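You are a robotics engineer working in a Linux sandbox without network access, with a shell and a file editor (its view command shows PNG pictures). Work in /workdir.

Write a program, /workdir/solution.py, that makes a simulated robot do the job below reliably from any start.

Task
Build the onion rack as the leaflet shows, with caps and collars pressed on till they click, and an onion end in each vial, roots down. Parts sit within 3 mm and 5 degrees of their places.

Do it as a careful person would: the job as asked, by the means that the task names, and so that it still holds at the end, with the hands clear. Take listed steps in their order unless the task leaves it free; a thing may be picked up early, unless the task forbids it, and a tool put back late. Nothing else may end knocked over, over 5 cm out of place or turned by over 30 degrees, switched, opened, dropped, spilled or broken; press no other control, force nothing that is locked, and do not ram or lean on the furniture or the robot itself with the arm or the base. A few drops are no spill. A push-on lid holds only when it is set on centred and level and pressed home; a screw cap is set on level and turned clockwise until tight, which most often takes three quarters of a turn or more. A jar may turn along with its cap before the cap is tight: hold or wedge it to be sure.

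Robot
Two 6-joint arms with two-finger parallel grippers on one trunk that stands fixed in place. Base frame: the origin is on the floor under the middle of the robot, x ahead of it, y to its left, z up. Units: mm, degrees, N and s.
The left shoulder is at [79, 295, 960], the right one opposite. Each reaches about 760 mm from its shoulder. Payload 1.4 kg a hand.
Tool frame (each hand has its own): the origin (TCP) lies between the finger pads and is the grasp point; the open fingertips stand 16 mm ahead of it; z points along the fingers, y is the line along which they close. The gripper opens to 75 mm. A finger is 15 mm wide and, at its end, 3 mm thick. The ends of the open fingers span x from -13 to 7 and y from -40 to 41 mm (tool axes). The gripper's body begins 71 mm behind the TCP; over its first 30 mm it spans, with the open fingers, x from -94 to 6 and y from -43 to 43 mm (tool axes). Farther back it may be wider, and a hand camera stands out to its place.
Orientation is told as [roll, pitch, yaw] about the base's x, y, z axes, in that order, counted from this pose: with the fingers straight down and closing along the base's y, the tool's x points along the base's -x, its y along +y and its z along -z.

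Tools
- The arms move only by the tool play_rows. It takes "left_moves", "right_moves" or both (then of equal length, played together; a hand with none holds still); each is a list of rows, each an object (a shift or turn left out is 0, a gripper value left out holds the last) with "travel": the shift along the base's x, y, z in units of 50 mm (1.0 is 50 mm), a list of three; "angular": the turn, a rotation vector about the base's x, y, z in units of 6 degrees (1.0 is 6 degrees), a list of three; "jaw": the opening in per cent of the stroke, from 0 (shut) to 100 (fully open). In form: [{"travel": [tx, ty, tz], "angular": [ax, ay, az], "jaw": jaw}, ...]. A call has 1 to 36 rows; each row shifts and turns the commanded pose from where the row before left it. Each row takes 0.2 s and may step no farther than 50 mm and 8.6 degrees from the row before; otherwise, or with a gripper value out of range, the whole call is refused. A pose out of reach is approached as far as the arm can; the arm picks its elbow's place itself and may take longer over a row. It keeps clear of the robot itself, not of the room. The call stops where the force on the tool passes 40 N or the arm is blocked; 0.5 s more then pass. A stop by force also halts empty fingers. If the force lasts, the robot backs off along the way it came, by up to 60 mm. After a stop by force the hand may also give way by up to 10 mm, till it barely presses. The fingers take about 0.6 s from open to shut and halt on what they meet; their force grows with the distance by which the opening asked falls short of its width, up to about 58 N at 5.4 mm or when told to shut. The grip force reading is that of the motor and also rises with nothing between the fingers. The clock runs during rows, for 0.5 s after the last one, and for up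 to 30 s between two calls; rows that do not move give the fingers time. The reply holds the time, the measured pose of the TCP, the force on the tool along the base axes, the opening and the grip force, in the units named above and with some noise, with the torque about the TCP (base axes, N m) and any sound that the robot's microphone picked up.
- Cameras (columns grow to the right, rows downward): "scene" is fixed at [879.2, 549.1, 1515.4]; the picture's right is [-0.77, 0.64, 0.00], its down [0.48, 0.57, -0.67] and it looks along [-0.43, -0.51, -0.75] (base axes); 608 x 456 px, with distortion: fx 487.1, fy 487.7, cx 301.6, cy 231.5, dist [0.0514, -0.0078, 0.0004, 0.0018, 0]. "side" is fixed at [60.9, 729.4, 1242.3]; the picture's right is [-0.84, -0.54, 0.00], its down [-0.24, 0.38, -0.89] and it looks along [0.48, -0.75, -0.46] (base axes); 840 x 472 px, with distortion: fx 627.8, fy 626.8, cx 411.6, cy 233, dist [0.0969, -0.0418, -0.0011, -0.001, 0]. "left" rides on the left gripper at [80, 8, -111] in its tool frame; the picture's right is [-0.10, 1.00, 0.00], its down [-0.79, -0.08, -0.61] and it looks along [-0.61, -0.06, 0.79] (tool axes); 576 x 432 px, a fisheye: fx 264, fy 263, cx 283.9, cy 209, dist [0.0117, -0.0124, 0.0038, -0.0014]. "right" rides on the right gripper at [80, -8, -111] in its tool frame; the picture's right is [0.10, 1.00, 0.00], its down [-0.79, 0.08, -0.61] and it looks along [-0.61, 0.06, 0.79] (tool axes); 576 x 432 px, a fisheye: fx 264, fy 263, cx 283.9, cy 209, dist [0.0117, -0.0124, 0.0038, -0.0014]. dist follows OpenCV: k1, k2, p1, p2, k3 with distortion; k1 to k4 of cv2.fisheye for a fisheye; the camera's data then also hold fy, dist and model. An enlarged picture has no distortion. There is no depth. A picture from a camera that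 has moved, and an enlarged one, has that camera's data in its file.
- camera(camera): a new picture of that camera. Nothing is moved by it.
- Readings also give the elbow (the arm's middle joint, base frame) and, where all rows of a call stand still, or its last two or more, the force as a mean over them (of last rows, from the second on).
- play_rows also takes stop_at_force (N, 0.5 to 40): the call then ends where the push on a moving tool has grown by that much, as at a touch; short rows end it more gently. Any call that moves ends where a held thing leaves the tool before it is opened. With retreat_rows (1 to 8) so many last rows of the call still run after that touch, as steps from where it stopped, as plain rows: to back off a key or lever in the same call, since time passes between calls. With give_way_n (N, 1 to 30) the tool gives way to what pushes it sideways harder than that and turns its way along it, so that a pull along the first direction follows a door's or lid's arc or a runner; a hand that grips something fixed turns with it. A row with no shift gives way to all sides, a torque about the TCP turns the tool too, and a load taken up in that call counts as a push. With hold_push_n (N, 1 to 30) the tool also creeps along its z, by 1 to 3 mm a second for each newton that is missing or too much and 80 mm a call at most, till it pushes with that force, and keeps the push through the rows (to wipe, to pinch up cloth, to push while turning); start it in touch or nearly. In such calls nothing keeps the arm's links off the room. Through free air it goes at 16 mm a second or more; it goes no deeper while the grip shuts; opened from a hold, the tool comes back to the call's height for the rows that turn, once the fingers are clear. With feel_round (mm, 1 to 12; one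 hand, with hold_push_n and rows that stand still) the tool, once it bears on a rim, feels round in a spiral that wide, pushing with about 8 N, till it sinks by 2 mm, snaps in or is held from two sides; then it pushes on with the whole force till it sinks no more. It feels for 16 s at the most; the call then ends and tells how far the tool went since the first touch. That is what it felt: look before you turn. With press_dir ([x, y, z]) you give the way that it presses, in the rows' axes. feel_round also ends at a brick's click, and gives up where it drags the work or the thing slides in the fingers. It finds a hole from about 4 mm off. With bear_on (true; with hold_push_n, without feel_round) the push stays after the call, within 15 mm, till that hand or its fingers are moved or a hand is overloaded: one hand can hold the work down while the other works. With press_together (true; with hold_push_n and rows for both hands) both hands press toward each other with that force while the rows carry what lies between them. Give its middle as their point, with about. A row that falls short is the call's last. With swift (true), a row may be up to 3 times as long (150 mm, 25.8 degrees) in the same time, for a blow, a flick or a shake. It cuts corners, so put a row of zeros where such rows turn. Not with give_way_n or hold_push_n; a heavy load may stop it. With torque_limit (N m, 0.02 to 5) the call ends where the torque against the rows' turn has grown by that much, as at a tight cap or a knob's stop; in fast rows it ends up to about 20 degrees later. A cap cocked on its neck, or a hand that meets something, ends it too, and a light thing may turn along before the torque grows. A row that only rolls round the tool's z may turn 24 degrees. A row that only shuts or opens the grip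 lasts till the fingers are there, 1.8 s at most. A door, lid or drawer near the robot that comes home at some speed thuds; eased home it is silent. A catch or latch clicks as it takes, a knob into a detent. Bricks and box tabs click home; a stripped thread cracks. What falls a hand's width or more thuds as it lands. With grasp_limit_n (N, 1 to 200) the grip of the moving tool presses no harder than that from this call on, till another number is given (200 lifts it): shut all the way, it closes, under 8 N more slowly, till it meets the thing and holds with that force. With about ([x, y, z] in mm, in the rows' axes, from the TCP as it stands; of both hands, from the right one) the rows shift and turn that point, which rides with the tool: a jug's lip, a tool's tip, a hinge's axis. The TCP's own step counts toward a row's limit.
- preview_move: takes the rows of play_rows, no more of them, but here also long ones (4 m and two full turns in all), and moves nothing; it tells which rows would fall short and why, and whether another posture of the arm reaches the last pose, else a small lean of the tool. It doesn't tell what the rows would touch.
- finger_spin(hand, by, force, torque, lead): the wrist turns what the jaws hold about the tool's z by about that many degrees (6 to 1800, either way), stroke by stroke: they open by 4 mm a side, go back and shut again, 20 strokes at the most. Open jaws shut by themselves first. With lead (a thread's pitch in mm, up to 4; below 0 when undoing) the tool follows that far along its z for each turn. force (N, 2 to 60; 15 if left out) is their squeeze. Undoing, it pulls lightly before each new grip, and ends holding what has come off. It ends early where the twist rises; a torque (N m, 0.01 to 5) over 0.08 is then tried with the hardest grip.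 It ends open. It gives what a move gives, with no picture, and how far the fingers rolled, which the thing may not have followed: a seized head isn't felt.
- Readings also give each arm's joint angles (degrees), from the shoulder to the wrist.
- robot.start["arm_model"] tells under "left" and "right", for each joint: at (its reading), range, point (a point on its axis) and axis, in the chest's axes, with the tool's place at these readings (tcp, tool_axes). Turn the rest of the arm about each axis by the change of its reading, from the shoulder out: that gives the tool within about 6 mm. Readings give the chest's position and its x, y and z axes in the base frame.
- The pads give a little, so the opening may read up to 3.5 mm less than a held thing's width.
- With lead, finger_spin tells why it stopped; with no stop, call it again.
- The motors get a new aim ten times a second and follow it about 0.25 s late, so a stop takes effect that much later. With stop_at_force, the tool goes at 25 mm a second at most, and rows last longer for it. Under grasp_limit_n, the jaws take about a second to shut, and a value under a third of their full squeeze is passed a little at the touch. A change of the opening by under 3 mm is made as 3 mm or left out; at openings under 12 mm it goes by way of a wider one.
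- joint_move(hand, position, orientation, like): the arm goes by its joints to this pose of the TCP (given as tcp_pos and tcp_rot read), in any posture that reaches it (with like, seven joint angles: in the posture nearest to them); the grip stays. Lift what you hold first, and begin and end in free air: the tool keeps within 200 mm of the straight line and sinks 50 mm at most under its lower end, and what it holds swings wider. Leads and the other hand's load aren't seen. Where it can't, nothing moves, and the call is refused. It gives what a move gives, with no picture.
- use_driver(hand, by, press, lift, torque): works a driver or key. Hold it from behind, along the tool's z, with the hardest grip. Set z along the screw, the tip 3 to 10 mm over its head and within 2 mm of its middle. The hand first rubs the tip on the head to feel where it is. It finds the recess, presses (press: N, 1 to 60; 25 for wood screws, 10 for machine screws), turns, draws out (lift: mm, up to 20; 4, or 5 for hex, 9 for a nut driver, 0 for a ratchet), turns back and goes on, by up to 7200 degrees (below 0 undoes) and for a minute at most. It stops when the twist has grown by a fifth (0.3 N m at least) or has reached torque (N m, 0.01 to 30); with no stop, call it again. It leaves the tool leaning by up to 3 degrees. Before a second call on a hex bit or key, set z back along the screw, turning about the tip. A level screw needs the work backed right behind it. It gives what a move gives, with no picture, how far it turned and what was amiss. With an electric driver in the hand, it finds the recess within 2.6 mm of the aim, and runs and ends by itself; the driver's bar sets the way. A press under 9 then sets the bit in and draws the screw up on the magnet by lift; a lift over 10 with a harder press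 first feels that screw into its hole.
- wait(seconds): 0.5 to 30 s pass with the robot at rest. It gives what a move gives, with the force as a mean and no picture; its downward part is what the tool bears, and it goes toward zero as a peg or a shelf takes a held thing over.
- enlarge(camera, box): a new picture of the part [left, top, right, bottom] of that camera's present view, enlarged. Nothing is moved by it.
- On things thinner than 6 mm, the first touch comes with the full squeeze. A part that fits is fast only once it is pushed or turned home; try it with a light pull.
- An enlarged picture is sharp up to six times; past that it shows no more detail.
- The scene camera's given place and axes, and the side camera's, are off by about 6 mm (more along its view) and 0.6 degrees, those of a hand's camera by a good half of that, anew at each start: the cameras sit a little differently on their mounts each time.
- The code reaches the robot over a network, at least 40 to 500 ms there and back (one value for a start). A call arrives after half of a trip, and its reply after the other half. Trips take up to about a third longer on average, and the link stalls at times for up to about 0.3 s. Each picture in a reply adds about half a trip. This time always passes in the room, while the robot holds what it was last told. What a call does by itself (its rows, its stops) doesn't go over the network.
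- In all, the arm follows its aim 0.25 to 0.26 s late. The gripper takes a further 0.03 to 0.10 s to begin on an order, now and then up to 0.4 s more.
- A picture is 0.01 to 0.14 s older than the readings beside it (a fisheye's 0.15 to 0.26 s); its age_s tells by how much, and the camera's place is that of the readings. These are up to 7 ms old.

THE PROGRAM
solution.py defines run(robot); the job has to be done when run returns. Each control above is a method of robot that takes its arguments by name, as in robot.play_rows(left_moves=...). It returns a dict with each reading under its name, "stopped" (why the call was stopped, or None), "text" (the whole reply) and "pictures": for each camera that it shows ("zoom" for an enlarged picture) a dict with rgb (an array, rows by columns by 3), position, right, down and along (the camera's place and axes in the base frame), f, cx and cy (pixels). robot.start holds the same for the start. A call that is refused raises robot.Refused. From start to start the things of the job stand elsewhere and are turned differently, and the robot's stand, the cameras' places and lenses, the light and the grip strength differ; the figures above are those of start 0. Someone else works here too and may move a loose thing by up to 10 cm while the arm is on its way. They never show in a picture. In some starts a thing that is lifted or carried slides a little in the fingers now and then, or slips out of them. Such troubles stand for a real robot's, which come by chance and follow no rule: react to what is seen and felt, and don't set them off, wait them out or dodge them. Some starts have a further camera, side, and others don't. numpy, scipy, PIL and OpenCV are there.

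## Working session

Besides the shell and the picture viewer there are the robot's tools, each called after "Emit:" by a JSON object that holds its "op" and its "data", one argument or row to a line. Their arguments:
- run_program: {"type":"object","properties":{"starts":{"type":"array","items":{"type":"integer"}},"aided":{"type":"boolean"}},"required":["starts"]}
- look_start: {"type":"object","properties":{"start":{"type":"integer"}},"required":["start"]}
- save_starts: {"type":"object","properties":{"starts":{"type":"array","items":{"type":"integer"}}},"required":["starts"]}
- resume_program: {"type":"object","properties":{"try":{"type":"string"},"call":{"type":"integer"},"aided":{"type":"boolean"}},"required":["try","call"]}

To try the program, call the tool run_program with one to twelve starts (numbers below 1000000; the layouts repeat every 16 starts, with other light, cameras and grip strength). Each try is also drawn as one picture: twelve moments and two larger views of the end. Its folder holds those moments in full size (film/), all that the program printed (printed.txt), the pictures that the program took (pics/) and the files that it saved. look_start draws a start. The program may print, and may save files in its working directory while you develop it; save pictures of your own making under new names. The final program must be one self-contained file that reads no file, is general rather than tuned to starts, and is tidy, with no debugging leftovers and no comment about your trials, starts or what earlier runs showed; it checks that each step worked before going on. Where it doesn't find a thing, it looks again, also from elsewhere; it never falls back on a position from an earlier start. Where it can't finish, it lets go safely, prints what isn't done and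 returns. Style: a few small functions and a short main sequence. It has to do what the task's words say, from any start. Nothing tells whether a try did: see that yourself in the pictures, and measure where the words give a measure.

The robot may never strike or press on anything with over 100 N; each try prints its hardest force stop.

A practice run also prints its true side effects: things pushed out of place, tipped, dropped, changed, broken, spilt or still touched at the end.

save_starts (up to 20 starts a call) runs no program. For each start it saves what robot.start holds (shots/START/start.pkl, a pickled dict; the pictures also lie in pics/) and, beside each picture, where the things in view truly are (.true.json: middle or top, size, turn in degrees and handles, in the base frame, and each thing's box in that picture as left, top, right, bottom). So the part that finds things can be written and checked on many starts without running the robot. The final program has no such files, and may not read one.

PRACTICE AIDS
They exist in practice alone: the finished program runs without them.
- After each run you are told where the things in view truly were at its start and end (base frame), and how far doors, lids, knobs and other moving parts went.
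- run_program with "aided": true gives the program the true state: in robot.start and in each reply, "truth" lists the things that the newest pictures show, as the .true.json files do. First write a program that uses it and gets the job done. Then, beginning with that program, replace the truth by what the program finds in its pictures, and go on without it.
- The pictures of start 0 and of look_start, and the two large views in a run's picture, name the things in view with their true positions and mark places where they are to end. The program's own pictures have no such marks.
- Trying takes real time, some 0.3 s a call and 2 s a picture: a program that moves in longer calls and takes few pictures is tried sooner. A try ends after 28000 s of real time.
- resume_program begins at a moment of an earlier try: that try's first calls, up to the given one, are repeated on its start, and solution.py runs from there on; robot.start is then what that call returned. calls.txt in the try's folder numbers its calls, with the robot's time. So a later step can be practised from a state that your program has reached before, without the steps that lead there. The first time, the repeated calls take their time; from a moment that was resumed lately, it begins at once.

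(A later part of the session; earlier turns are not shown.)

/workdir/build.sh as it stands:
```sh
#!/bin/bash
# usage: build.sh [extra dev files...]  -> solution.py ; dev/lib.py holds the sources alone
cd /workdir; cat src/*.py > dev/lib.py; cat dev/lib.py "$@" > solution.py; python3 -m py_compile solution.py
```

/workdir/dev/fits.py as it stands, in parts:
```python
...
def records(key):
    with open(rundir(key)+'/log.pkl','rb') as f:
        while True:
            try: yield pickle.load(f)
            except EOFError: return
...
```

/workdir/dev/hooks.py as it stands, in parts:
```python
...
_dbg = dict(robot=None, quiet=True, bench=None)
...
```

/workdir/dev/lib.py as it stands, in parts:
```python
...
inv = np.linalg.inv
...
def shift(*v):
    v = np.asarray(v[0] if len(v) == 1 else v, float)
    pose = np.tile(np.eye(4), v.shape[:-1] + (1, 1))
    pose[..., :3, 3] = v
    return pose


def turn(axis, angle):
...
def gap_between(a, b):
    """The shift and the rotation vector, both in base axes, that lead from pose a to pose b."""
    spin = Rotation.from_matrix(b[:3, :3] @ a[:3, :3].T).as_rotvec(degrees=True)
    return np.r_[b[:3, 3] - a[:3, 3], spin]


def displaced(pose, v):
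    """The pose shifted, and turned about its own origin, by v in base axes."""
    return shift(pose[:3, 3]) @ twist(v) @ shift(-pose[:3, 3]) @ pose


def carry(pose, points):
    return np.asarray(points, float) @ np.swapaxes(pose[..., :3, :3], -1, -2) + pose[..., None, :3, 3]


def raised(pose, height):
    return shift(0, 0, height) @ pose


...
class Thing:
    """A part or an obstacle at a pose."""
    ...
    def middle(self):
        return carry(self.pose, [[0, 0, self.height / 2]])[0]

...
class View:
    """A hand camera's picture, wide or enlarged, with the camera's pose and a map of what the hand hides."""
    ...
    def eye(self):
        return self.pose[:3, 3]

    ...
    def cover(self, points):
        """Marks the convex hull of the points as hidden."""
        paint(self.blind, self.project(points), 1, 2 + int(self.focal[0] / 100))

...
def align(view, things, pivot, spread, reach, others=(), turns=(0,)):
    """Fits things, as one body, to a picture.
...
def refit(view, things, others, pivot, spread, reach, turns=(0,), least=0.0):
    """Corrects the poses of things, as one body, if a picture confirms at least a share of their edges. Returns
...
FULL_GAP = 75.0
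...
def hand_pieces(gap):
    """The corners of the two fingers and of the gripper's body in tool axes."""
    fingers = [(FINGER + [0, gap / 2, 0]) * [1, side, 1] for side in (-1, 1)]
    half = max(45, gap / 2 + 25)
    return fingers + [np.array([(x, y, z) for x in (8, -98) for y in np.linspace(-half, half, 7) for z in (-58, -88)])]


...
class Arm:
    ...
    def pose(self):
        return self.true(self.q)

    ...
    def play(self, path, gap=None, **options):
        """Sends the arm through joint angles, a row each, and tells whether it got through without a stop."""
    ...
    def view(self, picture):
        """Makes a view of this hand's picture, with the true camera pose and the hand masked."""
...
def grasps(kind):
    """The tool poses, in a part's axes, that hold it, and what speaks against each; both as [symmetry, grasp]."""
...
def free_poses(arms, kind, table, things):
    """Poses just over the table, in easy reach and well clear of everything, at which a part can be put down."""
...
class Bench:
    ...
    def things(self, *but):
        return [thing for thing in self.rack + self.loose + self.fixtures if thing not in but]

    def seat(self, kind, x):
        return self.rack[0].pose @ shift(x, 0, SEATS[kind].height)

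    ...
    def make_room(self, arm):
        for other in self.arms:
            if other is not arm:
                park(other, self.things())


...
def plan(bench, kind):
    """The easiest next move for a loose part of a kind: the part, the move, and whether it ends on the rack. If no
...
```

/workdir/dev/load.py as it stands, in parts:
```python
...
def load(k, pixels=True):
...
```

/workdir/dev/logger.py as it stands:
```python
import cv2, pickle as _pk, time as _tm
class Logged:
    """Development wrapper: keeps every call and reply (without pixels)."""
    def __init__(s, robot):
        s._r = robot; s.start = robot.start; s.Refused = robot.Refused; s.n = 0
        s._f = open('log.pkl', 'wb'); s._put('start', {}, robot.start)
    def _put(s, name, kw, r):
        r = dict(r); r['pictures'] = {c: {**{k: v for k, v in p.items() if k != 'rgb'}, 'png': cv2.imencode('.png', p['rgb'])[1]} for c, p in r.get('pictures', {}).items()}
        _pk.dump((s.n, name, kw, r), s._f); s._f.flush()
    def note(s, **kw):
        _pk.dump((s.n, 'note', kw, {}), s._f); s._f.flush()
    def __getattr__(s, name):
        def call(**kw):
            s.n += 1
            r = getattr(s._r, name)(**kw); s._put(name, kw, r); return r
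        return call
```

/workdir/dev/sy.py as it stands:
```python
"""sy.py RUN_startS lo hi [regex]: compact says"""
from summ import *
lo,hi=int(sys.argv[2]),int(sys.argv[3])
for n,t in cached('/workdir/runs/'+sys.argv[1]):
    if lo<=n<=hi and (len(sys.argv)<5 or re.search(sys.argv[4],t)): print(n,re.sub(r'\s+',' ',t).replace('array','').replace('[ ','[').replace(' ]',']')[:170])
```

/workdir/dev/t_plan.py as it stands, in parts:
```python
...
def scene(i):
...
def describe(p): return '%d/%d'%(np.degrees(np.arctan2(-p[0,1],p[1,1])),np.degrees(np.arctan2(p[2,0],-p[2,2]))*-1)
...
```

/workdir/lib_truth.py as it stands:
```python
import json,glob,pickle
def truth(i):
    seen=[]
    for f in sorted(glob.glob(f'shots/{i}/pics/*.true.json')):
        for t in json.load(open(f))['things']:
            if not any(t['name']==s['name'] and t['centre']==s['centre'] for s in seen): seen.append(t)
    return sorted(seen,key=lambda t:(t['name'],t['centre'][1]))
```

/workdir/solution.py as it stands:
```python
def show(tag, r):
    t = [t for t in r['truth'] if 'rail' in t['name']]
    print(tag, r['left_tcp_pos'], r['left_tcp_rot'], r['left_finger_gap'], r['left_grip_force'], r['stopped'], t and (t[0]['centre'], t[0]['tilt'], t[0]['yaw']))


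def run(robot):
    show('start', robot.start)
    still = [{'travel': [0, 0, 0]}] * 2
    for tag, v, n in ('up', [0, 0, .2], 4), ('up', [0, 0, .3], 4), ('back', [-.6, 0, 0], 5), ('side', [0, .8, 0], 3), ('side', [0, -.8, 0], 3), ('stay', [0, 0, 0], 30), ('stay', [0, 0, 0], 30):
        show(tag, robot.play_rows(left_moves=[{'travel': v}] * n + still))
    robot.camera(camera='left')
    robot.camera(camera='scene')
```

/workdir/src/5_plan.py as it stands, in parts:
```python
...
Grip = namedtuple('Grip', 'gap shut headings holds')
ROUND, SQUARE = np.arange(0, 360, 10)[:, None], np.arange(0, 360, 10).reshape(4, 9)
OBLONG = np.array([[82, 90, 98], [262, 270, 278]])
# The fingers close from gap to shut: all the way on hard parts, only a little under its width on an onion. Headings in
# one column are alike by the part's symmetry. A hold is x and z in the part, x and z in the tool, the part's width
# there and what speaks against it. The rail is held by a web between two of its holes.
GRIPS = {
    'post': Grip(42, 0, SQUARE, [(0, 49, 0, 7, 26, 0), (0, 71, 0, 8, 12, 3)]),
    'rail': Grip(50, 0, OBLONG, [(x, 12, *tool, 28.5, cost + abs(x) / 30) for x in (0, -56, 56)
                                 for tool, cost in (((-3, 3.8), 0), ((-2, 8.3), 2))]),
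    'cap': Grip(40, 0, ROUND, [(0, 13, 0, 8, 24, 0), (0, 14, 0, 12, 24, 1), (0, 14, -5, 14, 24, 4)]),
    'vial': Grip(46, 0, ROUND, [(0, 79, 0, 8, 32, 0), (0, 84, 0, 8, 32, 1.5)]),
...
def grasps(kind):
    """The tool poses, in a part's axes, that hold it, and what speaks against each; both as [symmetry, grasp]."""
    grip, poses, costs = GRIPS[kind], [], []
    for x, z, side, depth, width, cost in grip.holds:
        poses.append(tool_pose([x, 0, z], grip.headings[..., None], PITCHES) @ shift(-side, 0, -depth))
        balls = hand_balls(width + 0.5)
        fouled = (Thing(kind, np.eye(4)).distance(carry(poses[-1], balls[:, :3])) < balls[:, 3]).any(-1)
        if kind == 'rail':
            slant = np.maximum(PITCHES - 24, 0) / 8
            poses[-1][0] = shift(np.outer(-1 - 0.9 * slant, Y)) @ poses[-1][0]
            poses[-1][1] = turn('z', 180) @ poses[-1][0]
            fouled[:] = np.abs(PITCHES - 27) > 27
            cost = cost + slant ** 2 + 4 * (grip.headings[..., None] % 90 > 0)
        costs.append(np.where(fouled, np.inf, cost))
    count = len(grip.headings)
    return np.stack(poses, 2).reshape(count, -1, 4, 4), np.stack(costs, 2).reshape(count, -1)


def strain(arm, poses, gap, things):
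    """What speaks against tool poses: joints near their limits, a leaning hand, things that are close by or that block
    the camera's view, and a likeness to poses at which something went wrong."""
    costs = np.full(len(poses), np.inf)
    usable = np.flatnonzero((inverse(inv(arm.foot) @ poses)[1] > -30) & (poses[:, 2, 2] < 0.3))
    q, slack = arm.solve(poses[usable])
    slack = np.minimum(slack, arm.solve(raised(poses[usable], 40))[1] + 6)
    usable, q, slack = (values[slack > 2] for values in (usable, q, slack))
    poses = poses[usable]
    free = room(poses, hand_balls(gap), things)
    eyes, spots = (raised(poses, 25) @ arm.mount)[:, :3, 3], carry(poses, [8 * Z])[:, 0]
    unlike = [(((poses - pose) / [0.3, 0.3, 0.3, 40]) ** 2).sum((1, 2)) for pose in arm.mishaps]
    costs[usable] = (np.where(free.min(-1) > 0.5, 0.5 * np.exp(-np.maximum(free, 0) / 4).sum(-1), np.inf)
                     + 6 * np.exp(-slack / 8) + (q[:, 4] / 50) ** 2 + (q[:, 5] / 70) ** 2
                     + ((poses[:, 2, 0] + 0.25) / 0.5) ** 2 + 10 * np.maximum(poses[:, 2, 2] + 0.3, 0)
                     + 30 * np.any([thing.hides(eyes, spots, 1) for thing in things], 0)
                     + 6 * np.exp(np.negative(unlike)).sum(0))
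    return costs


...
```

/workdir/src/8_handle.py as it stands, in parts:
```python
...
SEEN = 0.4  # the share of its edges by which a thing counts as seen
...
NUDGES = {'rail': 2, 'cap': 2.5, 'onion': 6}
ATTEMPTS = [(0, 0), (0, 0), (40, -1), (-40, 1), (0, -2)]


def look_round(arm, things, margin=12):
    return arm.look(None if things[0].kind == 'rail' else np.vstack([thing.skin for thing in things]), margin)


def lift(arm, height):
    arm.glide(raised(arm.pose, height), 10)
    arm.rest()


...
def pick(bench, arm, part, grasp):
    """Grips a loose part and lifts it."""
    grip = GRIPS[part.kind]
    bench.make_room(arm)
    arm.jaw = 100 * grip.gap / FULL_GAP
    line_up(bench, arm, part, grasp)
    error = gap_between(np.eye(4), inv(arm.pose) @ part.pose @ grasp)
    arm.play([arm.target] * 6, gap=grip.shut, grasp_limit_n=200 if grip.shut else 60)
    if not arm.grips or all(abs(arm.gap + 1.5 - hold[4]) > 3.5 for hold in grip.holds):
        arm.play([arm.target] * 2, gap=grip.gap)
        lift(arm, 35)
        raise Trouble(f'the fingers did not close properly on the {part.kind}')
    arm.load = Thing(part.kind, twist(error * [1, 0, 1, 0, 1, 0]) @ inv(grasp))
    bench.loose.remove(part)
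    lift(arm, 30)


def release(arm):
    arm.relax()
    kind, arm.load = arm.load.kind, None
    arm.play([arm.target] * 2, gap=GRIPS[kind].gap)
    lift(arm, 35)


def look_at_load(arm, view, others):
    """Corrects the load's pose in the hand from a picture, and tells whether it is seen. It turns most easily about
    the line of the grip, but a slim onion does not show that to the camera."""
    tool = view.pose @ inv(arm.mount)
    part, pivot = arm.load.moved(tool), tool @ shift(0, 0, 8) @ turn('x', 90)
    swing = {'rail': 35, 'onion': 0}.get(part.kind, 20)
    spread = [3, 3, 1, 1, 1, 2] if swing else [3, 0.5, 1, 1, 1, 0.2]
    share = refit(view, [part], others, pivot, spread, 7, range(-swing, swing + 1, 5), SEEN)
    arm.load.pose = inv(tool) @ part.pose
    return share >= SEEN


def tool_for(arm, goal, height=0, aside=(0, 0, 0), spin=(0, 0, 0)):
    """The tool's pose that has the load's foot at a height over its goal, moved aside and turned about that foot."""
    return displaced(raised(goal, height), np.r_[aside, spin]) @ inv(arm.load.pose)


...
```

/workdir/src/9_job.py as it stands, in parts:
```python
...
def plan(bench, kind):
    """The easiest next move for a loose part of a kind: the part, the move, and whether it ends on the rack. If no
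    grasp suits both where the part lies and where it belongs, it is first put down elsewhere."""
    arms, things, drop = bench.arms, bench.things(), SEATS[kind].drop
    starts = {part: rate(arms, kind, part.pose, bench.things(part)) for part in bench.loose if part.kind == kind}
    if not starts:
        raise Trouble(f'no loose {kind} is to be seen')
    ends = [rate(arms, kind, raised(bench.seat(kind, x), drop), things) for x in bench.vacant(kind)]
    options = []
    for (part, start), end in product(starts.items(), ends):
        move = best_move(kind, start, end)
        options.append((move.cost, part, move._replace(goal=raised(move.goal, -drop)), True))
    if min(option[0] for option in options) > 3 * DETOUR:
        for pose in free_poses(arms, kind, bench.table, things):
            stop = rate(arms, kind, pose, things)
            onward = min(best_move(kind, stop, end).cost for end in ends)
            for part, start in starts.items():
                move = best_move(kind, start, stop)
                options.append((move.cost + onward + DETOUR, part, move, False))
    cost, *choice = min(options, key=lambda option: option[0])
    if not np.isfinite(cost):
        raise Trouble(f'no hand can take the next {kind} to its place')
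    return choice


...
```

```bash
cd /workdir; python3 - <<'E'
import re
def sub(path, old, new):
    s=open(path).read(); assert s.count(old)==1,(path,old,s.count(old)); open(path,'w').write(s.replace(old,new))
p='src/5_plan.py'
sub(p,"""OBLONG = np.array([[82, 90, 98], [262, 270, 278]])
""","""OBLONG = np.array([[90], [270]])
WEBS = [(0, 28.5, 0), (-56, 28.5, 2), (56, 28.5, 2), (-125.5, 55, 30), (125.5, 55, 30)]
""")
sub(p,"""The rail is held by a web between two of its holes.""","""The rail is held by a web beside one of its wide holes, deep or by the fingertips.""")
sub(p,"""    'rail': Grip(50, 0, OBLONG, [(x, 12, *tool, 28.5, cost + abs(x) / 30) for x in (0, -56, 56)
                                 for tool, cost in (((-3, 3.8), 0), ((-2, 8.3), 2))]),
""","""    'rail': Grip(50, 0, OBLONG, [(x, 12, -3, 3.8, width, cost) for x, width, cost in WEBS]
                 + [(x, 12, -2, 8.3, width - 4, cost + 2) for x, width, cost in WEBS]),
""")
sub(p,"""            cost = cost + slant ** 2 + 4 * (grip.headings[..., None] % 90 > 0)
""","""            cost = cost + slant ** 2
""")
sub(p,"""def strain(arm, poses""","""def by_end(grasp):
    \"\"\"Whether a grasp takes the rail by one of its ends, which is good only for bringing it nearer.\"\"\"
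    return abs(grasp[0, 3]) > 100


def strain(arm, poses""")
p='src/8_handle.py'
sub(p,"""    grip = GRIPS[part.kind]
    bench.make_room(arm)
    arm.jaw = 100 * grip.gap / FULL_GAP
""","""    grip = GRIPS[part.kind]
    gap = FULL_GAP if by_end(grasp) else grip.gap
    bench.make_room(arm)
    arm.jaw = 100 * gap / FULL_GAP
""")
sub(p,"""        arm.play([arm.target] * 2, gap=grip.gap)
        lift(arm, 35)
        raise""","""        arm.play([arm.target] * 2, gap=gap)
        lift(arm, 35)
        raise""")
sub(p,"gap=GRIPS[kind].gap)\n    lift(arm, 35)","gap=max(GRIPS[kind].gap, arm.gap + 15))\n    lift(arm, 35)")
sub(p,"""    swing = {'rail': 35, 'onion': 0}.get(part.kind, 20)
    spread = [3, 3, 1, 1, 1, 2] if swing else [3, 0.5, 1, 1, 1, 0.2]
""","""    swing, spread = LOOSENESS.get(part.kind, (20, [3, 3, 1, 1, 1, 2]))
""")
sub(p,"""ATTEMPTS = [""","""# How far a part may swing about the line of the grip, and by about how much it sits otherwise in the hand than meant.
LOOSENESS = {'rail': (35, [3, 4, 1, 2.5, 2, 2]), 'onion': (0, [3, 0.5, 1, 1, 1, 0.2])}
ATTEMPTS = [""")
p='src/9_job.py'
sub(p,"""        options.append((move.cost, part, move._replace(goal=raised(move.goal, -drop)), True))
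""","""        cost = np.inf if by_end(move.grasp) else move.cost
        options.append((cost, part, move._replace(goal=raised(move.goal, -drop)), True))
""")
E
python3 - <<'E'
p='/workdir/src/8_handle.py'
s=open(p).read()
a=s.index("# How far a part may swing"); b=s.index("ATTEMPTS = [")
blk=s[a:b]; s=s[:a]+s[b:]
k=s.index("\n",s.index("ATTEMPTS = ["))+1
s=s[:k]+blk+s[k:]
open(p,'w').write(s)
E
./build.sh; cd dev; export OMP_NUM_THREADS=1 OPENBLAS_NUM_THREADS=1;  K=rail python3 t_plan.py 0 5 11 13| cut -c1-100
cat > t50.py <<'E'
"""redo the in-hand fits of the rail with other spreads"""
import sys,glob,os,numpy as np
from fits import *
for d in sorted(sum((glob.glob('/workdir/runs/%s*'%k) for k in sys.argv[1:]),[])):
    key=os.path.basename(d); pic=None; done=0
    for n,name,kw,r in records(key):
        if name in('camera','enlarge'): pic=n,list(r['pictures'].values())[0]
        if name=='note' and kw.get('what')=='align' and kw['things'][0][0]=='rail' and len(kw['things'])==1 and list(kw['spread'])==[3,3,1,1,1,2] and kw['pic']==pic[0]:
            p=pic[1]; p['rgb']=cv2.imdecode(p['png'],1); v=View(p); v.pose=kw['pose']
            for piece in hand_pieces(kw['gap']): v.cover(carry(kw['tool'],piece))
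            out=[]
            for spread in [3,3,1,1,1,2],[3,4,1,2.5,2,2]:
                m,s=align(v,[Thing(*t) for t in kw['things']],kw['pivot'],spread,7,[Thing(*t) for t in kw['others']],range(-35,36,5))
                out.append((s,gap_between(np.eye(4),inv(kw['pivot'])@m@kw['pivot'])))
            print(key[-2:],'%.2f %.2f'%(out[0][0],out[1][0]),np.round(out[1][1],1),'diff',np.abs(out[0][1]-out[1][1]).max().round(1)); break
E
python3 t50.py 022 023
```

```text
0 |rail l18(-6/42>4/42) 0.0s
5 |rail r17(3/39>-6/38) 0.0s
11 |rail r6(0/33>17/33) 0.1s
13 |rail r11(0/36>-12/36) 0.0s
49 0.82 0.82 [ 0.9  0.2  0.1 -0.2 -0.2 -1. ] diff 0.0
50 0.82 0.82 [-1.8  0.7  0.7 -0.  -0.  -0.8] diff 0.0
51 0.85 0.85 [ 3.5  0.4  0.1  0.4 -0.   0.5] diff 0.0
52 0.75 0.75 [-1.1 -0.7  0.1 -0.  -0.4 -0.8] diff 0.0
53 0.81 0.81 [ 0.1  2.8  0.2  0.7 -0.2 15.9] diff 0.0
54 0.84 0.84 [ 0.2  0.7  0.1 -0.2 -0.2 -0.4] diff 0.0
55 0.80 0.80 [ 0.5 -0.9  0.4 -0.1 -0.   1.6] diff 0.0
56 0.81 0.81 [ 0.   0.9  0.2 -0.2  0.  -0.3] diff 0.0
57 0.75 0.75 [-1.7  0.7  0.5 -0.1  0.1 -0.7] diff 0.0
61 0.82 0.75 [ 0.6  4.5 -1.9 -2.5  1.4 10.2] diff 0.1
63 0.72 0.72 [-1.   2.6  0.2 -0.1 -0.   8.9] diff 0.0
66 0.76 0.76 [ 0.5  1.7  0.1  0.1 -0.2 -4.7] diff 0.0
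67 0.38 0.37 [ 1.  -2.1 -0.1  0.9 -0.6  2.4] diff 0.1
69 0.82 0.82 [-0.9  2.1 -0.   0.6 -0.4 17.3] diff 0.0
71 0.83 0.83 [ 1.9  0.5  0.2 -0.1  0.4  2.2] diff 0.0
74 0.79 0.79 [ 1.1 -0.2  0.   0.  -0.2 -0.2] diff 0.0
75 0.71 0.70 [ 1.   0.2  0.1  0.  -0.1  1. ] diff 0.0
76 0.86 0.86 [ 0.8 -0.1  0.1 -0.2 -0.2 -0.2] diff 0.0
78 0.82 0.82 [-0.5 -1.6  0.   0.1  0.2  0. ] diff 0.0
79 0.76 0.76 [-1.5  4.   0.1 -0.2 -0.1 10.4] diff 0.0
```

```bash
cd /workdir/dev; export OMP_NUM_THREADS=1 OPENBLAS_NUM_THREADS=1; sed -i 's/for spread in \[3,3,1,1,1,2\],\[3,4,1,2.5,2,2\]:/for spread,reach in ([3,3,1,1,1,2],7),([3,4,1,2.5,2,2],int(os.environ["R"])):/; s/spread,7,\[Thing/spread,reach,[Thing/' t50.py; for R in 20 30; do echo R=$R; R=$R python3 t50.py 019 022 023 | awk '{printf "%s:%s/%s/%s  ", $1,$2,$3,$NF} END {print ""}'; done
```

```text
R=20
40:0.82/0.82/0.0  41:0.76/0.76/0.0  42:0.76/0.76/0.0  43:0.66/0.66/0.0  44:0.81/0.82/0.0  45:0.86/0.86/0.0  46:0.84/0.84/0.0  47:0.71/0.71/0.0  49:0.82/0.82/0.0  50:0.82/0.82/0.0  51:0.85/0.85/0.0  52:0.75/0.75/0.0  53:0.81/0.81/0.0  54:0.84/0.84/0.0  55:0.80/0.80/0.0  56:0.81/0.81/0.0  57:0.75/0.75/0.0  61:0.82/0.61/43.4  63:0.72/0.72/0.0  66:0.76/0.76/0.0  67:0.38/0.49/31.0  69:0.82/0.82/0.0  71:0.83/0.83/0.0  74:0.79/0.79/0.0  75:0.71/0.70/0.0  76:0.86/0.86/0.0  78:0.82/0.82/0.0  79:0.76/0.76/0.0  
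R=30
40:0.82/0.82/0.0  41:0.76/0.76/0.0  42:0.76/0.76/0.0  43:0.66/0.65/0.0  44:0.81/0.81/0.0  45:0.86/0.86/0.0  46:0.84/0.84/0.0  47:0.71/0.71/0.0  49:0.82/0.82/0.0  50:0.82/0.82/0.0  51:0.85/0.85/0.0  52:0.75/0.75/0.0  53:0.81/0.81/0.0  54:0.84/0.84/0.0  55:0.80/0.79/0.0  56:0.81/0.81/0.0  57:0.75/0.75/0.0  61:0.82/0.67/26.9  63:0.72/0.72/0.0  66:0.76/0.76/0.0  67:0.38/0.82/6.8  69:0.82/0.82/0.0  71:0.83/0.83/0.0  74:0.79/0.79/0.0  75:0.71/0.70/0.0  76:0.86/0.86/0.0  78:0.82/0.82/0.0  79:0.76/0.76/0.0  
```

```bash
cd /workdir; python3 - <<'E'
p='src/8_handle.py'
s=open(p).read()
a=s.index("    tool = view.pose @ inv(arm.mount)\n    part, pivot"); b=s.index("def tool_for")
s=s[:a]+"""    kind, tool = arm.load.kind, view.pose @ inv(arm.mount)
    swing, rolls, spread = LOOSENESS.get(kind, (20, [0], [3, 3, 1, 1, 1, 2]))
    pivot, turns = tool @ shift(0, 0, 8) @ turn('x', 90), range(-swing, swing + 1, 5)
    guesses = [Thing(kind, tool @ arm.load.pose @ turn('y', roll)) for roll in rolls]
    shares = [refit(view, [guess], others, pivot, spread, 7, turns) for guess in guesses]
    if max(shares) >= SEEN:
        arm.load.pose = inv(tool) @ guesses[np.argmax(shares)].pose
    return max(shares) >= SEEN


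"""+s[b:]
a=s.index("# How far a part may swing"); b=s.index("\n\n\ndef look_round")
s=s[:a]+"""# How far a part may swing about the line of the grip, how it may roll, and how loosely it sits in the hand otherwise.
LOOSENESS = {'rail': (35, (0, -4, 4), [3, 4, 1, 1.5, 1.5, 2]), 'onion': (0, [0], [3, 0.5, 1, 1, 1, 0.2])}"""+s[b:]
open(p,'w').write(s)
E
./build.sh; cd dev; export OMP_NUM_THREADS=1 OPENBLAS_NUM_THREADS=1
cat > t50.py <<'E'
"""redo the in-hand fits of the rail"""
import sys,glob,os,time,numpy as np
from fits import *
for d in sorted(sum((glob.glob('/workdir/runs/%s*'%k) for k in sys.argv[1:]),[])):
    key=os.path.basename(d); pic=None; done=0
    for n,name,kw,r in records(key):
        if name in('camera','enlarge'): pic=n,list(r['pictures'].values())[0]
        if name=='note' and kw.get('what')=='align' and kw['things'][0][0]=='rail' and len(kw['things'])==1 and list(kw['spread'])==[3,3,1,1,1,2] and kw['pic']==pic[0]:
            p=pic[1]; p['rgb']=cv2.imdecode(p['png'],1); v=View(p); v.pose=kw['pose']
            for piece in hand_pieces(kw['gap']): v.cover(carry(kw['tool'],piece))
            out=[]; P=kw['things'][0][1]; t0=time.time()
            for roll in LOOSENESS['rail'][1]:
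                g=Thing('rail',P@turn('y',roll))
                s=refit(v,[g],[Thing(*t) for t in kw['others']],kw['pivot'],LOOSENESS['rail'][2],7,range(-35,36,5))
                out.append((s,np.abs(gap_between(g.pose,kw['move']@P)).max()))
            print(key[-2:],'%.2f:'%kw['share'],*['%.2f/%.1f'%o for o in out],end=' | '); break
print('%.1fs'%(time.time()-t0))
E
python3 t50.py 022 023
```

```text
49 0.82: 0.82/0.0 0.40/35.7 0.42/32.3 | 50 0.82: 0.82/0.0 0.58/45.3 0.57/45.0 | 51 0.85: 0.85/0.0 0.42/35.7 0.40/35.8 | 52 0.75: 0.75/0.0 0.59/41.8 0.52/2.2 | 53 0.81: 0.81/0.0 0.25/13.7 0.48/6.3 | 54 0.84: 0.84/0.0 0.59/43.7 0.60/44.6 | 55 0.80: 0.79/0.0 0.26/3.5 0.29/3.2 | 56 0.81: 0.81/0.0 0.31/4.2 0.29/7.4 | 57 0.75: 0.75/0.0 0.39/36.5 0.52/50.0 | 61 0.82: 0.59/3.7 0.85/0.1 0.23/11.5 | 63 0.72: 0.73/0.0 0.50/5.8 0.37/24.6 | 66 0.76: 0.76/0.0 0.55/47.9 0.54/47.4 | 67 0.38: 0.38/2.5 0.32/6.5 0.82/5.4 | 69 0.82: 0.82/0.0 0.30/15.4 0.47/5.9 | 71 0.83: 0.83/0.0 0.35/2.8 0.26/5.8 | 74 0.79: 0.79/0.0 0.59/45.7 0.40/26.6 | 75 0.71: 0.70/0.0 0.30/3.3 0.31/4.9 | 76 0.86: 0.86/0.0 0.47/34.0 0.42/36.8 | 78 0.82: 0.82/0.0 0.30/3.9 0.32/2.9 | 79 0.76: 0.76/0.0 0.38/20.7 0.44/8.9 | 1.3s
```

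```bash
cd /workdir; sed -n '140,170p' dev/hooks.py; cat > dev/exp_rail.py <<'E'


_rate = rate
def rate(arms, kind, pose, things):
    stop = _rate(arms, kind, pose, things)
    if kind == 'rail' and not _dbg.get('forced'):
        _dbg['forced'] = True
        for arm in arms:
            stop.costs[arm][np.abs(grasps(kind)[0][..., 0, 3]) < 100] = np.inf
    return stop


_install = install
def install(bench, kind):
    if kind in ('post', 'rail'):
        _install(bench, kind)
E
./build.sh dev/logger.py dev/hooks.py dev/exp_rail.py
```

```text
@_wrap('run')
def _(f, robot):
    _dbg['robot'] = Logged(robot); f(_dbg['robot'])
```

Emit:
{"op": "run_program", "data": {
  "starts": [80,85,93,82,91],
  "aided": true
}}

```text
start 80: the program ran to its end; ended at 740 s after 343 calls; force stops 0; side effects: none; picture: runs/025_start80/film.png
truly, at the start (base frame, mm): slate base middle [530.0, -42.0, 754.0], turned -85.0 degrees; square post middle [412.0, 254.0, 780.0], turned -178.0 degrees; square post middle [413.0, -72.0, 780.0], turned -63.0 degrees; vial rail middle [686.0, 40.0, 758.0], turned -96.0 degrees; growing vial middle [402.0, 308.0, 784.0], turned -152.0 degrees; green onion end middle [566.0, -311.0, 759.0], turned -66.0 degrees; growing vial middle [415.0, 102.0, 784.0], turned -112.0 degrees; green onion end middle [583.0, -347.0, 759.0], turned -66.0 degrees; growing vial middle [594.0, 347.0, 784.0], turned -93.0 degrees; green onion end middle [599.0, -383.0, 759.0], turned -66.0 degrees; growing vial middle [523.0, 196.0, 784.0], turned 36.0 degrees; green onion end middle [616.0, -420.0, 759.0], turned -66.0 degrees; post cap middle [508.0, 300.0, 749.0], turned -124.0 degrees; post cap middle [772.0, 238.0, 749.0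], turned -21.0 degrees; vial collar middle [419.0, -3.0, 749.0], turned -123.0 degrees; vial collar middle [429.0, -215.0, 749.0], turned -176.0 degrees
truly, at the end (base frame, mm): slate base middle [530.0, -42.0, 754.0], turned -85.0 degrees; square post middle [519.0, 89.0, 794.0], turned -175.0 degrees; square post middle [541.0, -174.0, 794.0], turned -85.0 degrees; vial rail middle [686.0, 40.0, 758.0], turned -96.0 degrees; growing vial middle [402.0, 308.0, 784.0], turned -152.0 degrees; green onion end middle [566.0, -311.0, 759.0], turned -66.0 degrees; growing vial middle [415.0, 102.0, 784.0], turned -112.0 degrees; green onion end middle [583.0, -347.0, 759.0], turned -66.0 degrees; growing vial middle [594.0, 347.0, 784.0], turned -93.0 degrees; green onion end middle [599.0, -383.0, 759.0], turned -66.0 degrees; growing vial middle [523.0, 196.0, 784.0], turned 36.0 degrees; green onion end middle [616.0, -420.0, 759.0], turned -66.0 degrees; post cap middle [508.0, 300.0, 749.0], turned -124.0 degrees; post cap middle [772.0, 238.0, 749.0], turned -21.0 degrees; vial collar middle [419.0, -3.0, 749.0], turned -123.0 degrees; vial collar middle [429.0, -215.0, 749.0], turned -176.0 degrees
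Looking again: no hand can take the next rail to its place.
Looking again: no hand can take the next rail to its place.
Looking again: no hand can take the next rail to its place.
Looking again: no hand can take the next rail to its place.
Looking again: no hand can take the next rail to its place.
Looking again: no hand can take the next rail to its place.
Looking again: no hand can take the next rail to its place.
Looking again: no hand can take the next rail to its place.
Looking again: no hand can take the next rail to its place.
Not done, because not every rail could be put in. Still to be put in: 1 x rail, 2 x cap, 4 x vial, 4 x collar, 4 x onion.

start 85: the program ran to its end; ended at 247 s after 141 calls; force stops 0; side effects: none; picture: runs/025_start85/film.png
truly, at the start (base frame, mm): slate base middle [553.0, -54.0, 754.0], turned -96.0 degrees; square post middle [365.0, 12.0, 780.0], turned -158.0 degrees; square post middle [401.0, 169.0, 780.0], turned -149.0 degrees; vial rail middle [669.0, -17.0, 758.0], turned -86.0 degrees; growing vial middle [433.0, 358.0, 784.0], turned -54.0 degrees; green onion end middle [588.0, -258.0, 759.0], turned -90.0 degrees; growing vial middle [457.0, 268.0, 784.0], turned -100.0 degrees; green onion end middle [588.0, -298.0, 759.0], turned -90.0 degrees; growing vial middle [530.0, 283.0, 784.0], turned -86.0 degrees; green onion end middle [588.0, -338.0, 759.0], turned -90.0 degrees; growing vial middle [624.0, 253.0, 784.0], turned 49.0 degrees; green onion end middle [588.0, -378.0, 759.0], turned -90.0 degrees; post cap middle [550.0, 173.0, 749.0], turned -147.0 degrees; post cap middle [616.0, 178.0, 749.0], turned -44.0 degrees; vial collar middle [443.0, -175.0, 749.0], turned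 -137.0 degrees; vial collar middle [629.0, -486.0, 749.0], turned -112.0 degrees
truly, at the end (base frame, mm): slate base middle [553.0, -54.0, 754.0], turned -96.0 degrees; square post middle [540.0, -185.0, 794.0], turned 174.0 degrees; square post middle [567.0, 77.0, 794.0], turned -96.0 degrees; vial rail middle [553.0, -54.0, 818.0], turned -96.0 degrees; growing vial middle [433.0, 358.0, 784.0], turned -54.0 degrees; green onion end middle [588.0, -258.0, 759.0], turned -90.0 degrees; growing vial middle [457.0, 268.0, 784.0], turned -100.0 degrees; green onion end middle [588.0, -298.0, 759.0], turned -90.0 degrees; growing vial middle [530.0, 283.0, 784.0], turned -86.0 degrees; green onion end middle [588.0, -338.0, 759.0], turned -90.0 degrees; growing vial middle [624.0, 253.0, 784.0], turned 49.0 degrees; green onion end middle [588.0, -378.0, 759.0], turned -90.0 degrees; post cap middle [550.0, 173.0, 749.0], turned -147.0 degrees; post cap middle [616.0, 178.0, 749.0], turned -44.0 degrees; vial collar middle [443.0, -175.0, 749.0], turned -137.0 degrees; vial collar middle [629.0, -486.0, 749.0], turned -112.0 degrees
The rack is built.

start 93: the program ran to its end; ended at 248 s after 141 calls; force stops 0; side effects: none; picture: runs/025_start93/film.png
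truly, at the start (base frame, mm): slate base middle [513.0, -101.0, 754.0], turned 78.0 degrees; square post middle [570.0, 195.0, 780.0], turned -35.0 degrees; square post middle [674.0, 234.0, 780.0], turned 151.0 degrees; vial rail middle [671.0, -71.0, 758.0], turned -90.0 degrees; growing vial middle [395.0, 319.0, 784.0], turned -87.0 degrees; green onion end middle [552.0, -335.0, 759.0], turned -96.0 degrees; growing vial middle [497.0, 116.0, 784.0], turned -60.0 degrees; green onion end middle [548.0, -375.0, 759.0], turned -96.0 degrees; growing vial middle [481.0, 268.0, 784.0], turned -176.0 degrees; green onion end middle [544.0, -414.0, 759.0], turned -96.0 degrees; growing vial middle [500.0, 208.0, 784.0], turned 67.0 degrees; green onion end middle [539.0, -454.0, 759.0], turned -96.0 degrees; post cap middle [650.0, 168.0, 749.0], turned -51.0 degrees; post cap middle [634.0, 115.0, 749.0], turned 92.0 degrees; vial collar middle [426.0, -461.0, 749.0], turned -14.0 degrees; vial collar middle [392.0, -235.0, 749.0], turned 102.0 degrees
truly, at the end (base frame, mm): slate base middle [513.0, -101.0, 754.0], turned 78.0 degrees; square post middle [541.0, 28.0, 794.0], turned -12.0 degrees; square post middle [486.0, -230.0, 794.0], turned 168.0 degrees; vial rail middle [514.0, -101.0, 818.0], turned -102.0 degrees; growing vial middle [395.0, 319.0, 784.0], turned -87.0 degrees; green onion end middle [552.0, -335.0, 759.0], turned -96.0 degrees; growing vial middle [497.0, 116.0, 784.0], turned -60.0 degrees; green onion end middle [548.0, -375.0, 759.0], turned -96.0 degrees; growing vial middle [481.0, 268.0, 784.0], turned -176.0 degrees; green onion end middle [544.0, -414.0, 759.0], turned -96.0 degrees; growing vial middle [500.0, 208.0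, 784.0], turned 67.0 degrees; green onion end middle [539.0, -454.0, 759.0], turned -96.0 degrees; post cap middle [650.0, 168.0, 749.0], turned -51.0 degrees; post cap middle [634.0, 115.0, 749.0], turned 92.0 degrees; vial collar middle [426.0, -461.0, 749.0], turned -14.0 degrees; vial collar middle [392.0, -235.0, 749.0], turned 102.0 degrees
The rack is built.

start 82: the program ran to its end; ended at 282 s after 153 calls; force stops 0; side effects: none; picture: runs/025_start82/film.png
truly, at the start (base frame, mm): slate base middle [457.0, -144.0, 754.0], turned 85.0 degrees; square post middle [415.0, 172.0, 780.0], turned -16.0 degrees; square post middle [657.0, 204.0, 780.0], turned 155.0 degrees; vial rail middle [574.0, -146.0, 758.0], turned -96.0 degrees; growing vial middle [377.0, 249.0, 784.0], turned 163.0 degrees; green onion end middle [554.0, -363.0, 759.0], turned -75.0 degrees; growing vial middle [486.0, 166.0, 784.0], turned -72.0 degrees; green onion end middle [564.0, -402.0, 759.0], turned -75.0 degrees; growing vial middle [525.0, 242.0, 784.0], turned -104.0 degrees; green onion end middle [574.0, -440.0, 759.0], turned -75.0 degrees; growing vial middle [399.0, 74.0, 784.0], turned -79.0 degrees; green onion end middle [584.0, -479.0, 759.0], turned -75.0 degrees; post cap middle [660.0, 130.0, 749.0], turned 124.0 degrees; post cap middle [556.0, 65.0, 749.0], turned -47.0 degrees; vial collar middle [335.0, -198.0, 749.0], turned -135.0 degrees; vial collar middle [308.0, -380.0, 749.0], turned 105.0 degrees
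truly, at the end (base frame, mm): slate base middle [457.0, -144.0, 754.0], turned 85.0 degrees; square post middle [469.0, -13.0, 794.0], turned -5.0 degrees; square post middle [445.0, -276.0, 794.0], turned 85.0 degrees; vial rail middle [457.0, -144.0, 818.0], turned -95.0 degrees; growing vial middle [377.0, 249.0, 784.0], turned 163.0 degrees; green onion end middle [554.0, -363.0, 759.0], turned -75.0 degrees; growing vial middle [486.0, 166.0, 784.0], turned -72.0 degrees; green onion end middle [564.0, -402.0, 759.0], turned -75.0 degrees; growing vial middle [525.0, 242.0, 784.0], turned -104.0 degrees; green onion end middle [574.0, -440.0, 759.0], turned -75.0 degrees; growing vial middle [399.0, 74.0, 784.0], turned -79.0 degrees; green onion end middle [584.0, -479.0, 759.0], turned -75.0 degrees; post cap middle [660.0, 130.0, 749.0], turned 124.0 degrees; post cap middle [556.0, 65.0, 749.0], turned -47.0 degrees; vial collar middle [335.0, -198.0, 749.0], turned -135.0 degrees; vial collar middle [308.0, -380.0, 749.0], turned 105.0 degrees
Looking again: no hand can take the next rail to its place.
The rack is built.

start 91: the program ran to its end; ended at 276 s after 159 calls; force stops 0; side effects: none; picture: runs/025_start91/film.png
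truly, at the start (base frame, mm): slate base middle [396.0, 55.0, 754.0], turned 108.0 degrees; square post middle [552.0, 11.0, 780.0], turned 16.0 degrees; square post middle [610.0, 358.0, 780.0], turned 147.0 degrees; vial rail middle [617.0, -30.0, 758.0], turned -90.0 degrees; growing vial middle [328.0, 341.0, 784.0], turned 146.0 degrees; green onion end middle [477.0, -223.0, 759.0], turned -100.0 degrees; growing vial middle [406.0, 276.0, 784.0], turned -113.0 degrees; green onion end middle [470.0, -262.0, 759.0], turned -100.0 degrees; growing vial middle [483.0, 363.0, 784.0], turned -64.0 degrees; green onion end middle [464.0, -302.0, 759.0], turned -100.0 degrees; growing vial middle [530.0, 220.0, 784.0], turned -88.0 degrees; green onion end middle [457.0, -341.0, 759.0], turned -100.0 degrees; post cap middle [604.0, 251.0, 749.0], turned -119.0 degrees; post cap middle [537.0, 164.0, 749.0], turned 100.0 degrees; vial collar middle [340.0, -289.0, 749.0], turned -154.0 degrees; vial collar middle [431.0, -456.0, 749.0], turned 166.0 degrees
truly, at the end (base frame, mm): slate base middle [396.0, 55.0, 754.0], turned 108.0 degrees; square post middle [437.0, -71.0, 794.0], turned 18.0 degrees; square post middle [356.0, 181.0, 794.0], turned -162.0 degrees; vial rail middle [396.0, 56.0, 818.0], turned -72.0 degrees; growing vial middle [328.0, 341.0, 784.0], turned 146.0 degrees; green onion end middle [477.0, -223.0, 759.0], turned -100.0 degrees; growing vial middle [406.0, 276.0, 784.0], turned -113.0 degrees; green onion end middle [470.0, -262.0, 759.0], turned -100.0 degrees; growing vial middle [483.0, 363.0, 784.0], turned -64.0 degrees; green onion end middle [464.0, -302.0, 759.0], turned -100.0 degrees; growing vial middle [530.0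, 220.0, 784.0], turned -88.0 degrees; green onion end middle [457.0, -341.0, 759.0], turned -100.0 degrees; post cap middle [604.0, 251.0, 749.0], turned -119.0 degrees; post cap middle [537.0, 164.0, 749.0], turned 100.0 degrees; vial collar middle [340.0, -289.0, 749.0], turned -154.0 degrees; vial collar middle [431.0, -456.0, 749.0], turned 166.0 degrees
The rack is built.
```

```bash
cd /workdir/dev; export OMP_NUM_THREADS=1 OPENBLAS_NUM_THREADS=1; for s in 80 85 93 82 91; do echo == $s; python3 sy.py 025_start$s 85 200 'rail|TROUBLE|picked|set down|enter' | cut -c1-190 | tail -9; done
```

```text
== 80
91  picked: moved [-0.2 -0.3 1.] share 0.85 gap 25.2 load [-3.7 0. -1.] true (([0.5, 0.9, -1.5]), 1)
98  enter True h 0.4 [0.5 -0.4 0.3 -0.3 0. 0.4] F [4.3, -1.4, 4.4] gap 25.2 clicks 0 true (([0.5, -0.5, 0.]), 0)
103 TROUBLE no hand can take the next rail to its place
132 STOCK 6s base [531.6 -41.3 754.] [0.85, 0.82, 0.78, 0.72] rack 3 rail[688, 41] cap[509, 300] cap[774, 241] collar[421, -2] collar[405, -129] collar[399, -373] collar[432,
132 TROUBLE no hand can take the next rail to its place
162 STOCK 6s base [531.2 -40.8 754.] [0.84, 0.81, 0.76, 0.73] rack 3 rail[688, 42] cap[508, 300] cap[773, 239] collar[420, -3] collar[406, -129] collar[399, -373] collar[433,
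162 TROUBLE no hand can take the next rail to its place
192 STOCK 8s base [531.4 -41.1 754.] [0.83, 0.82, 0.75, 0.72] rack 3 rail[687, 42] cap[508, 300] cap[773, 239] collar[432, -212] collar[421, -2] collar[405, -129] collar[399,
192 TROUBLE no hand can take the next rail to its place
== 85
91  picked: moved [1. -1. 0.6] share 0.85 gap 24.9 load [0.2 0. 0.2] true (([0.8, 0.9, -0.1]), 1)
98  enter True h 0.3 [1.3 -0.9 0.2 -0.4 0. 0.3] F [5.5, -1.9, 4.8] gap 24.9 clicks 0 true (([0.2, -0.3, -0.]), 0)
103 PLAN rail left relay [670 -19 757] -> [405 -75 743] cost 72.0 pitch 36>36 hold [125.5 8.8 17.5] t=174 cpu 0
111  picked: moved [-0.6 -1.7 0.3] share 0.88 gap 53.1 load [1.9 0. 1.6] true (([-1.3, 1.7, 1.1]), 1)
119  set down rail load 0.25 [0.3 -0.5 -3.8 0.6 0.5 0.6] true (([0.3, 1.3, 0.]), 0)
119 PLAN rail right final [405 -75 746] -> [556 -55 812] cost 6.8 pitch 24>24 hold [0. 6.2 18.8] t=139 cpu 0
128  picked: moved [0.1 1. 0.3] share 0.83 gap 23.1 load [0.5 0. 1.7] true (([0.6, 0.4, -2.1]), 4)
135  enter True h 13.6 [-3.8 -0. 12.9 0.2 -0.3 0.2] F [-5.1, -1.9, 2.2] gap 22.2 clicks 0 true (([-1.9, 0.1, 12.]), 5)
140  CHECK rail 0.84 [0.3 -0.2 -0.3 0.4 0.6 0.3] true (([0., 0., -0.]), 0) calls 1 ok
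== 93
91  picked: moved [-4. 0.3 -3.1] share 0.88 gap 25.2 load [-3.5 0. 0.7] true (([3.5, -0.7, 1.6]), 1)
98  enter True h 1.2 [-1.9 -1.6 1.1 0.1 0.3 -0.3] F [-0.3, 0.9, 2.9] gap 25.2 clicks 0 true (([0.4, 0.1, -0.]), 0)
103 PLAN rail right relay [670 -75 757] -> [405 59 743] cost 68.7 pitch 33>33 hold [-125.5 8.2 17.9] t=101 cpu 0
112  picked: moved [-1.2 0.5 -1.] share 0.91 gap 50.0 load [5.4 0. 4.] true (([-1.2, 3.5, 1.4]), 2)
120  set down rail load 0.32 [-2.5 1.2 -0.4 -1.1 0.1 0.6] true (([-2.6, 3.2, 0.]), 0)
120 PLAN rail right final [405 59 746] -> [508 -102 812] cost 6.2 pitch 15>15 hold [0. 5.1 19.5] t=212 cpu 0
128  picked: moved [0.7 2.4 -1.1] share 0.92 gap 21.5 load [-0.2 0. -0.1] true (([-5.2, 1.2, -4.9]), 0)
135  enter True h 5.1 [-3.5 -1.8 3.2 -0.4 0.9 0.] F [-6.2, -3.6, -0.9] gap 21.5 clicks 0 true (([-3., -2., 4.]), 2)
140  CHECK rail 0.94 [0.2 -0.7 0.3 -0. -0.1 0.2] true (([1., -0., 0.]), 0) calls 1 ok
== 82
91  picked: moved [-2. 3.4 0.4] share 0.84 gap 10.6 load [-2.2 0. -0.8] true (([0.3, -6.2, -2.3]), 1)
98  enter True h -0.9 [-1. 1.8 -1. 0.5 0.1 -0.2] F [-1.1, 1.1, 3.2] gap 10.6 clicks 0 true (([-2.5, 1.5, 1.]), 3)
103 TROUBLE no hand can take the next rail to its place
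132 STOCK 6s base [458.7 -143.8 754.] [0.82, 0.72, 0.77, 0.85] rack 3 rail[577, -145] cap[559, 65] cap[664, 131] collar[337, -198] collar[434, -371] collar[423, -519] collar[
132 PLAN rail right final [577 -145 757] -> [458 -143 812] cost 1.1 pitch 18>18 hold [0. 5. 14.7] t=233 cpu 0
140  picked: moved [-1.2 -0.6 -1.4] share 0.84 gap 27.2 load [1.1 0. 0.7] true (([0.2, -0.7, 0.1]), 4)
147  enter True h 5.3 [-2.3 -0.7 4.4 -0.2 0.7 0.2] F [-0.1, 0.3, 2.0] gap 27.2 clicks 0 true (([-3., -1., 5.]), 1)
152  CHECK rail 0.86 [0.4 0.3 0.1 -0. 0. 0.1] true (([-0., -0., 0.]), 0) calls 1 ok
== 91
109  picked: moved [1.2 -2.4 -1.1] share 0.86 gap 25.1 load [-1.7 0. -2.9] true (([-1.7, -0.6, 1.9]), 0)
116  enter True h 1.3 [1.4 -0.4 1.2 -0.2 -0.3 0.4] F [1.2, 0.7, 2.0] gap 25.1 clicks 0 true (([-0.2, 0.5, 1.]), 1)
121 PLAN rail right relay [619 -28 757] -> [525 -30 743] cost 64.7 pitch 21>21 hold [-125.5 5.2 14.5] t=170 cpu 0
130  picked: moved [-0.6 -0.3 -0.7] share 0.91 gap 53.8 load [0.5 0. -0.3] true (([1.3, 0.5, -0.3]), 1)
138  set down rail load 0.57 [-1.4 -0.5 0.5 -0.1 0.2 0.4] true (([1.1, 1.7, 0.]), 0)
138 PLAN rail right final [525 -30 746] -> [397 57 812] cost 5.8 pitch 18>18 hold [0. 5.5 19.3] t=239 cpu 0
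146  picked: moved [0.6 -0.7 -1.3] share 0.95 gap 23.8 load [0.4 0. 0.1] true (([0.3, 1.5, -1.8]), 1)
153  enter True h 4.5 [-3. -2.9 2.9 -0.8 0.8 0.3] F [3.0, 4.2, 0.4] gap 23.8 clicks 0 true (([-3., -3., 3.]), 1)
158  CHECK rail 0.89 [0.3 0.5 0.2 0.1 -0. 0.2] true (([-0., 1., -0.]), 0) calls 1 ok
```

```bash
cd /workdir/dev; export OMP_NUM_THREADS=1 OPENBLAS_NUM_THREADS=1; cat > t51.py <<'E'
from t_plan import *
def info(i,dx=0,dy=0,dyaw=0,z=0):
    b=scene(i)
    posts=[p for p in b.loose if p.kind=='post']
    for p,x in zip(posts,SOCKETS): b.loose.remove(p); b.rack.append(Thing('post',b.seat('post',x)))
    r=[p for p in b.loose if p.kind=='rail'][0]; r.pose=displaced(r.pose,np.array([dx,dy,z,0,0,dyaw]))
    st=rate(b.arms,'rail',r.pose,b.things(r)); G=grasps('rail')[0]
    out=[]
    for arm in b.arms:
        for x in (0,56,125.5):
            c=np.where(np.abs(np.abs(G[...,0,3])-x)<1,st.costs[arm],np.inf)
            if np.isfinite(c.min()): out.append('%s%d:%.0f(%s)'%(arm.side[0],x,c.min(),describe(r.pose@G.reshape(-1,4,4)[c.argmin()])))
    F=free_poses(b.arms,'rail',b.table,b.things())
    try: p,m,final=plan(b,'rail'); res='%s %s %.0f %s'%(m.arm.side,final,m.cost,m.goal[:2,3].astype(int))
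    except Trouble: res='XXX'
    print(i,r.middle.astype(int),*out,'| free',len(F),'|',res)
if __name__=='__main__':
    for dx in 0,2,6,20,40: info(0,dx)
    info(13,58,-4,-7,-12); info(13,80,0,0,-12); info(5,60,0,0,-12)
    for i in range(1,16): info(i)
E
python3 t51.py
```

```text
0 [686  40 758] r125:37(-6/42) | free 12 | right False 78 [ 420 -330]
0 [688  40 758] r125:37(-6/42) | free 12 | right False 78 [ 420 -330]
0 [692  40 758] l125:39(-6/39) r125:38(-6/42) | free 12 | right False 79 [ 420 -330]
0 [706  40 758] l125:39(-6/45) r125:42(-6/45) | free 12 | left False 81 [ 375 -195]
0 [726  40 758] l125:43(-6/51) | free 12 | left False 88 [ 375 -195]
13 [729 -75 746] r125:41(-7/42) | free 16 | right False 80 [390 104]
13 [751 -71 746] r125:48(0/51) | free 16 | right False 94 [390 105]
5 [729 -17 746] | free 20 | XXX
1 [573 -65 758] l0:9(6/42) l56:5(6/29) l125:31(6/18) r0:1(6/24) r56:3(6/20) r125:31(6/18) | free 16 | right True 1 [424 -93]
2 [ 574 -146  758] l56:12(-6/45) r0:1(-6/18) r56:3(-6/15) r125:30(-6/11) | free 14 | right True 1 [ 457 -144]
3 [611 -86 758] l56:10(3/42) l125:32(3/29) r0:1(3/27) r56:3(3/24) r125:31(3/24) | free 36 | right True 2 [ 483 -128]
4 [ 567 -195  758] l125:37(10/39) r0:1(10/15) r56:3(10/15) r125:31(10/18) | free 32 | right True 1 [ 420 -120]
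5 [669 -17 758] l56:12(3/45) l125:34(3/36) r0:12(3/45) r56:9(3/42) | free 20 | right True 17 [553 -55]
6 [577 -88 758] l0:8(-6/42) l56:6(-6/36) l125:31(-6/27) r0:1(-6/24) r56:3(-6/18) r125:31(-6/15) | free 8 | right True 1 [451 -42]
7 [589   2 758] l0:4(6/33) l56:3(6/27) l125:31(6/20) r0:3(6/33) r56:3(6/27) r125:31(6/24) | free 17 | right True 4 [459  18]
8 [617 -98 758] l56:12(-1/45) l125:34(-1/36) r0:2(-1/27) r56:3(-1/24) r125:31(-1/24) | free 15 | right True 2 [515 -61]
9 [565  34 758] l0:1(3/24) l56:3(3/20) l125:31(3/15) r0:3(3/33) r56:3(3/27) r125:31(3/20) | free 10 | left True 2 [410  12]
10 [567 -70 758] l0:7(2/39) l56:4(2/29) l125:32(2/18) r0:1(2/24) r56:3(2/18) r125:31(2/15) | free 15 | right True 1 [451 -95]
11 [617 -30 758] l0:8(0/42) l56:6(0/36) l125:31(0/27) r0:4(0/36) r56:4(0/29) r125:31(0/24) | free 18 | right True 6 [396  55]
12 [ 622 -103  758] l56:17(3/45) l125:34(3/36) r0:2(3/27) r56:3(3/27) r125:31(3/24) | free 8 | right True 2 [506 -56]
13 [671 -71 758] l125:41(0/45) r0:7(0/42) r56:6(0/36) r125:32(0/33) | free 16 | right True 11 [ 514 -100]
14 [ 638 -103  758] l125:36(1/39) r0:2(1/29) r56:3(1/27) r125:31(1/27) | free 22 | right True 3 [462 -95]
15 [625 -96 758] l56:13(-2/45) r0:2(-2/29) r56:3(-2/27) r125:31(-2/24) | free 20 | right True 3 [ 449 -111]
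```

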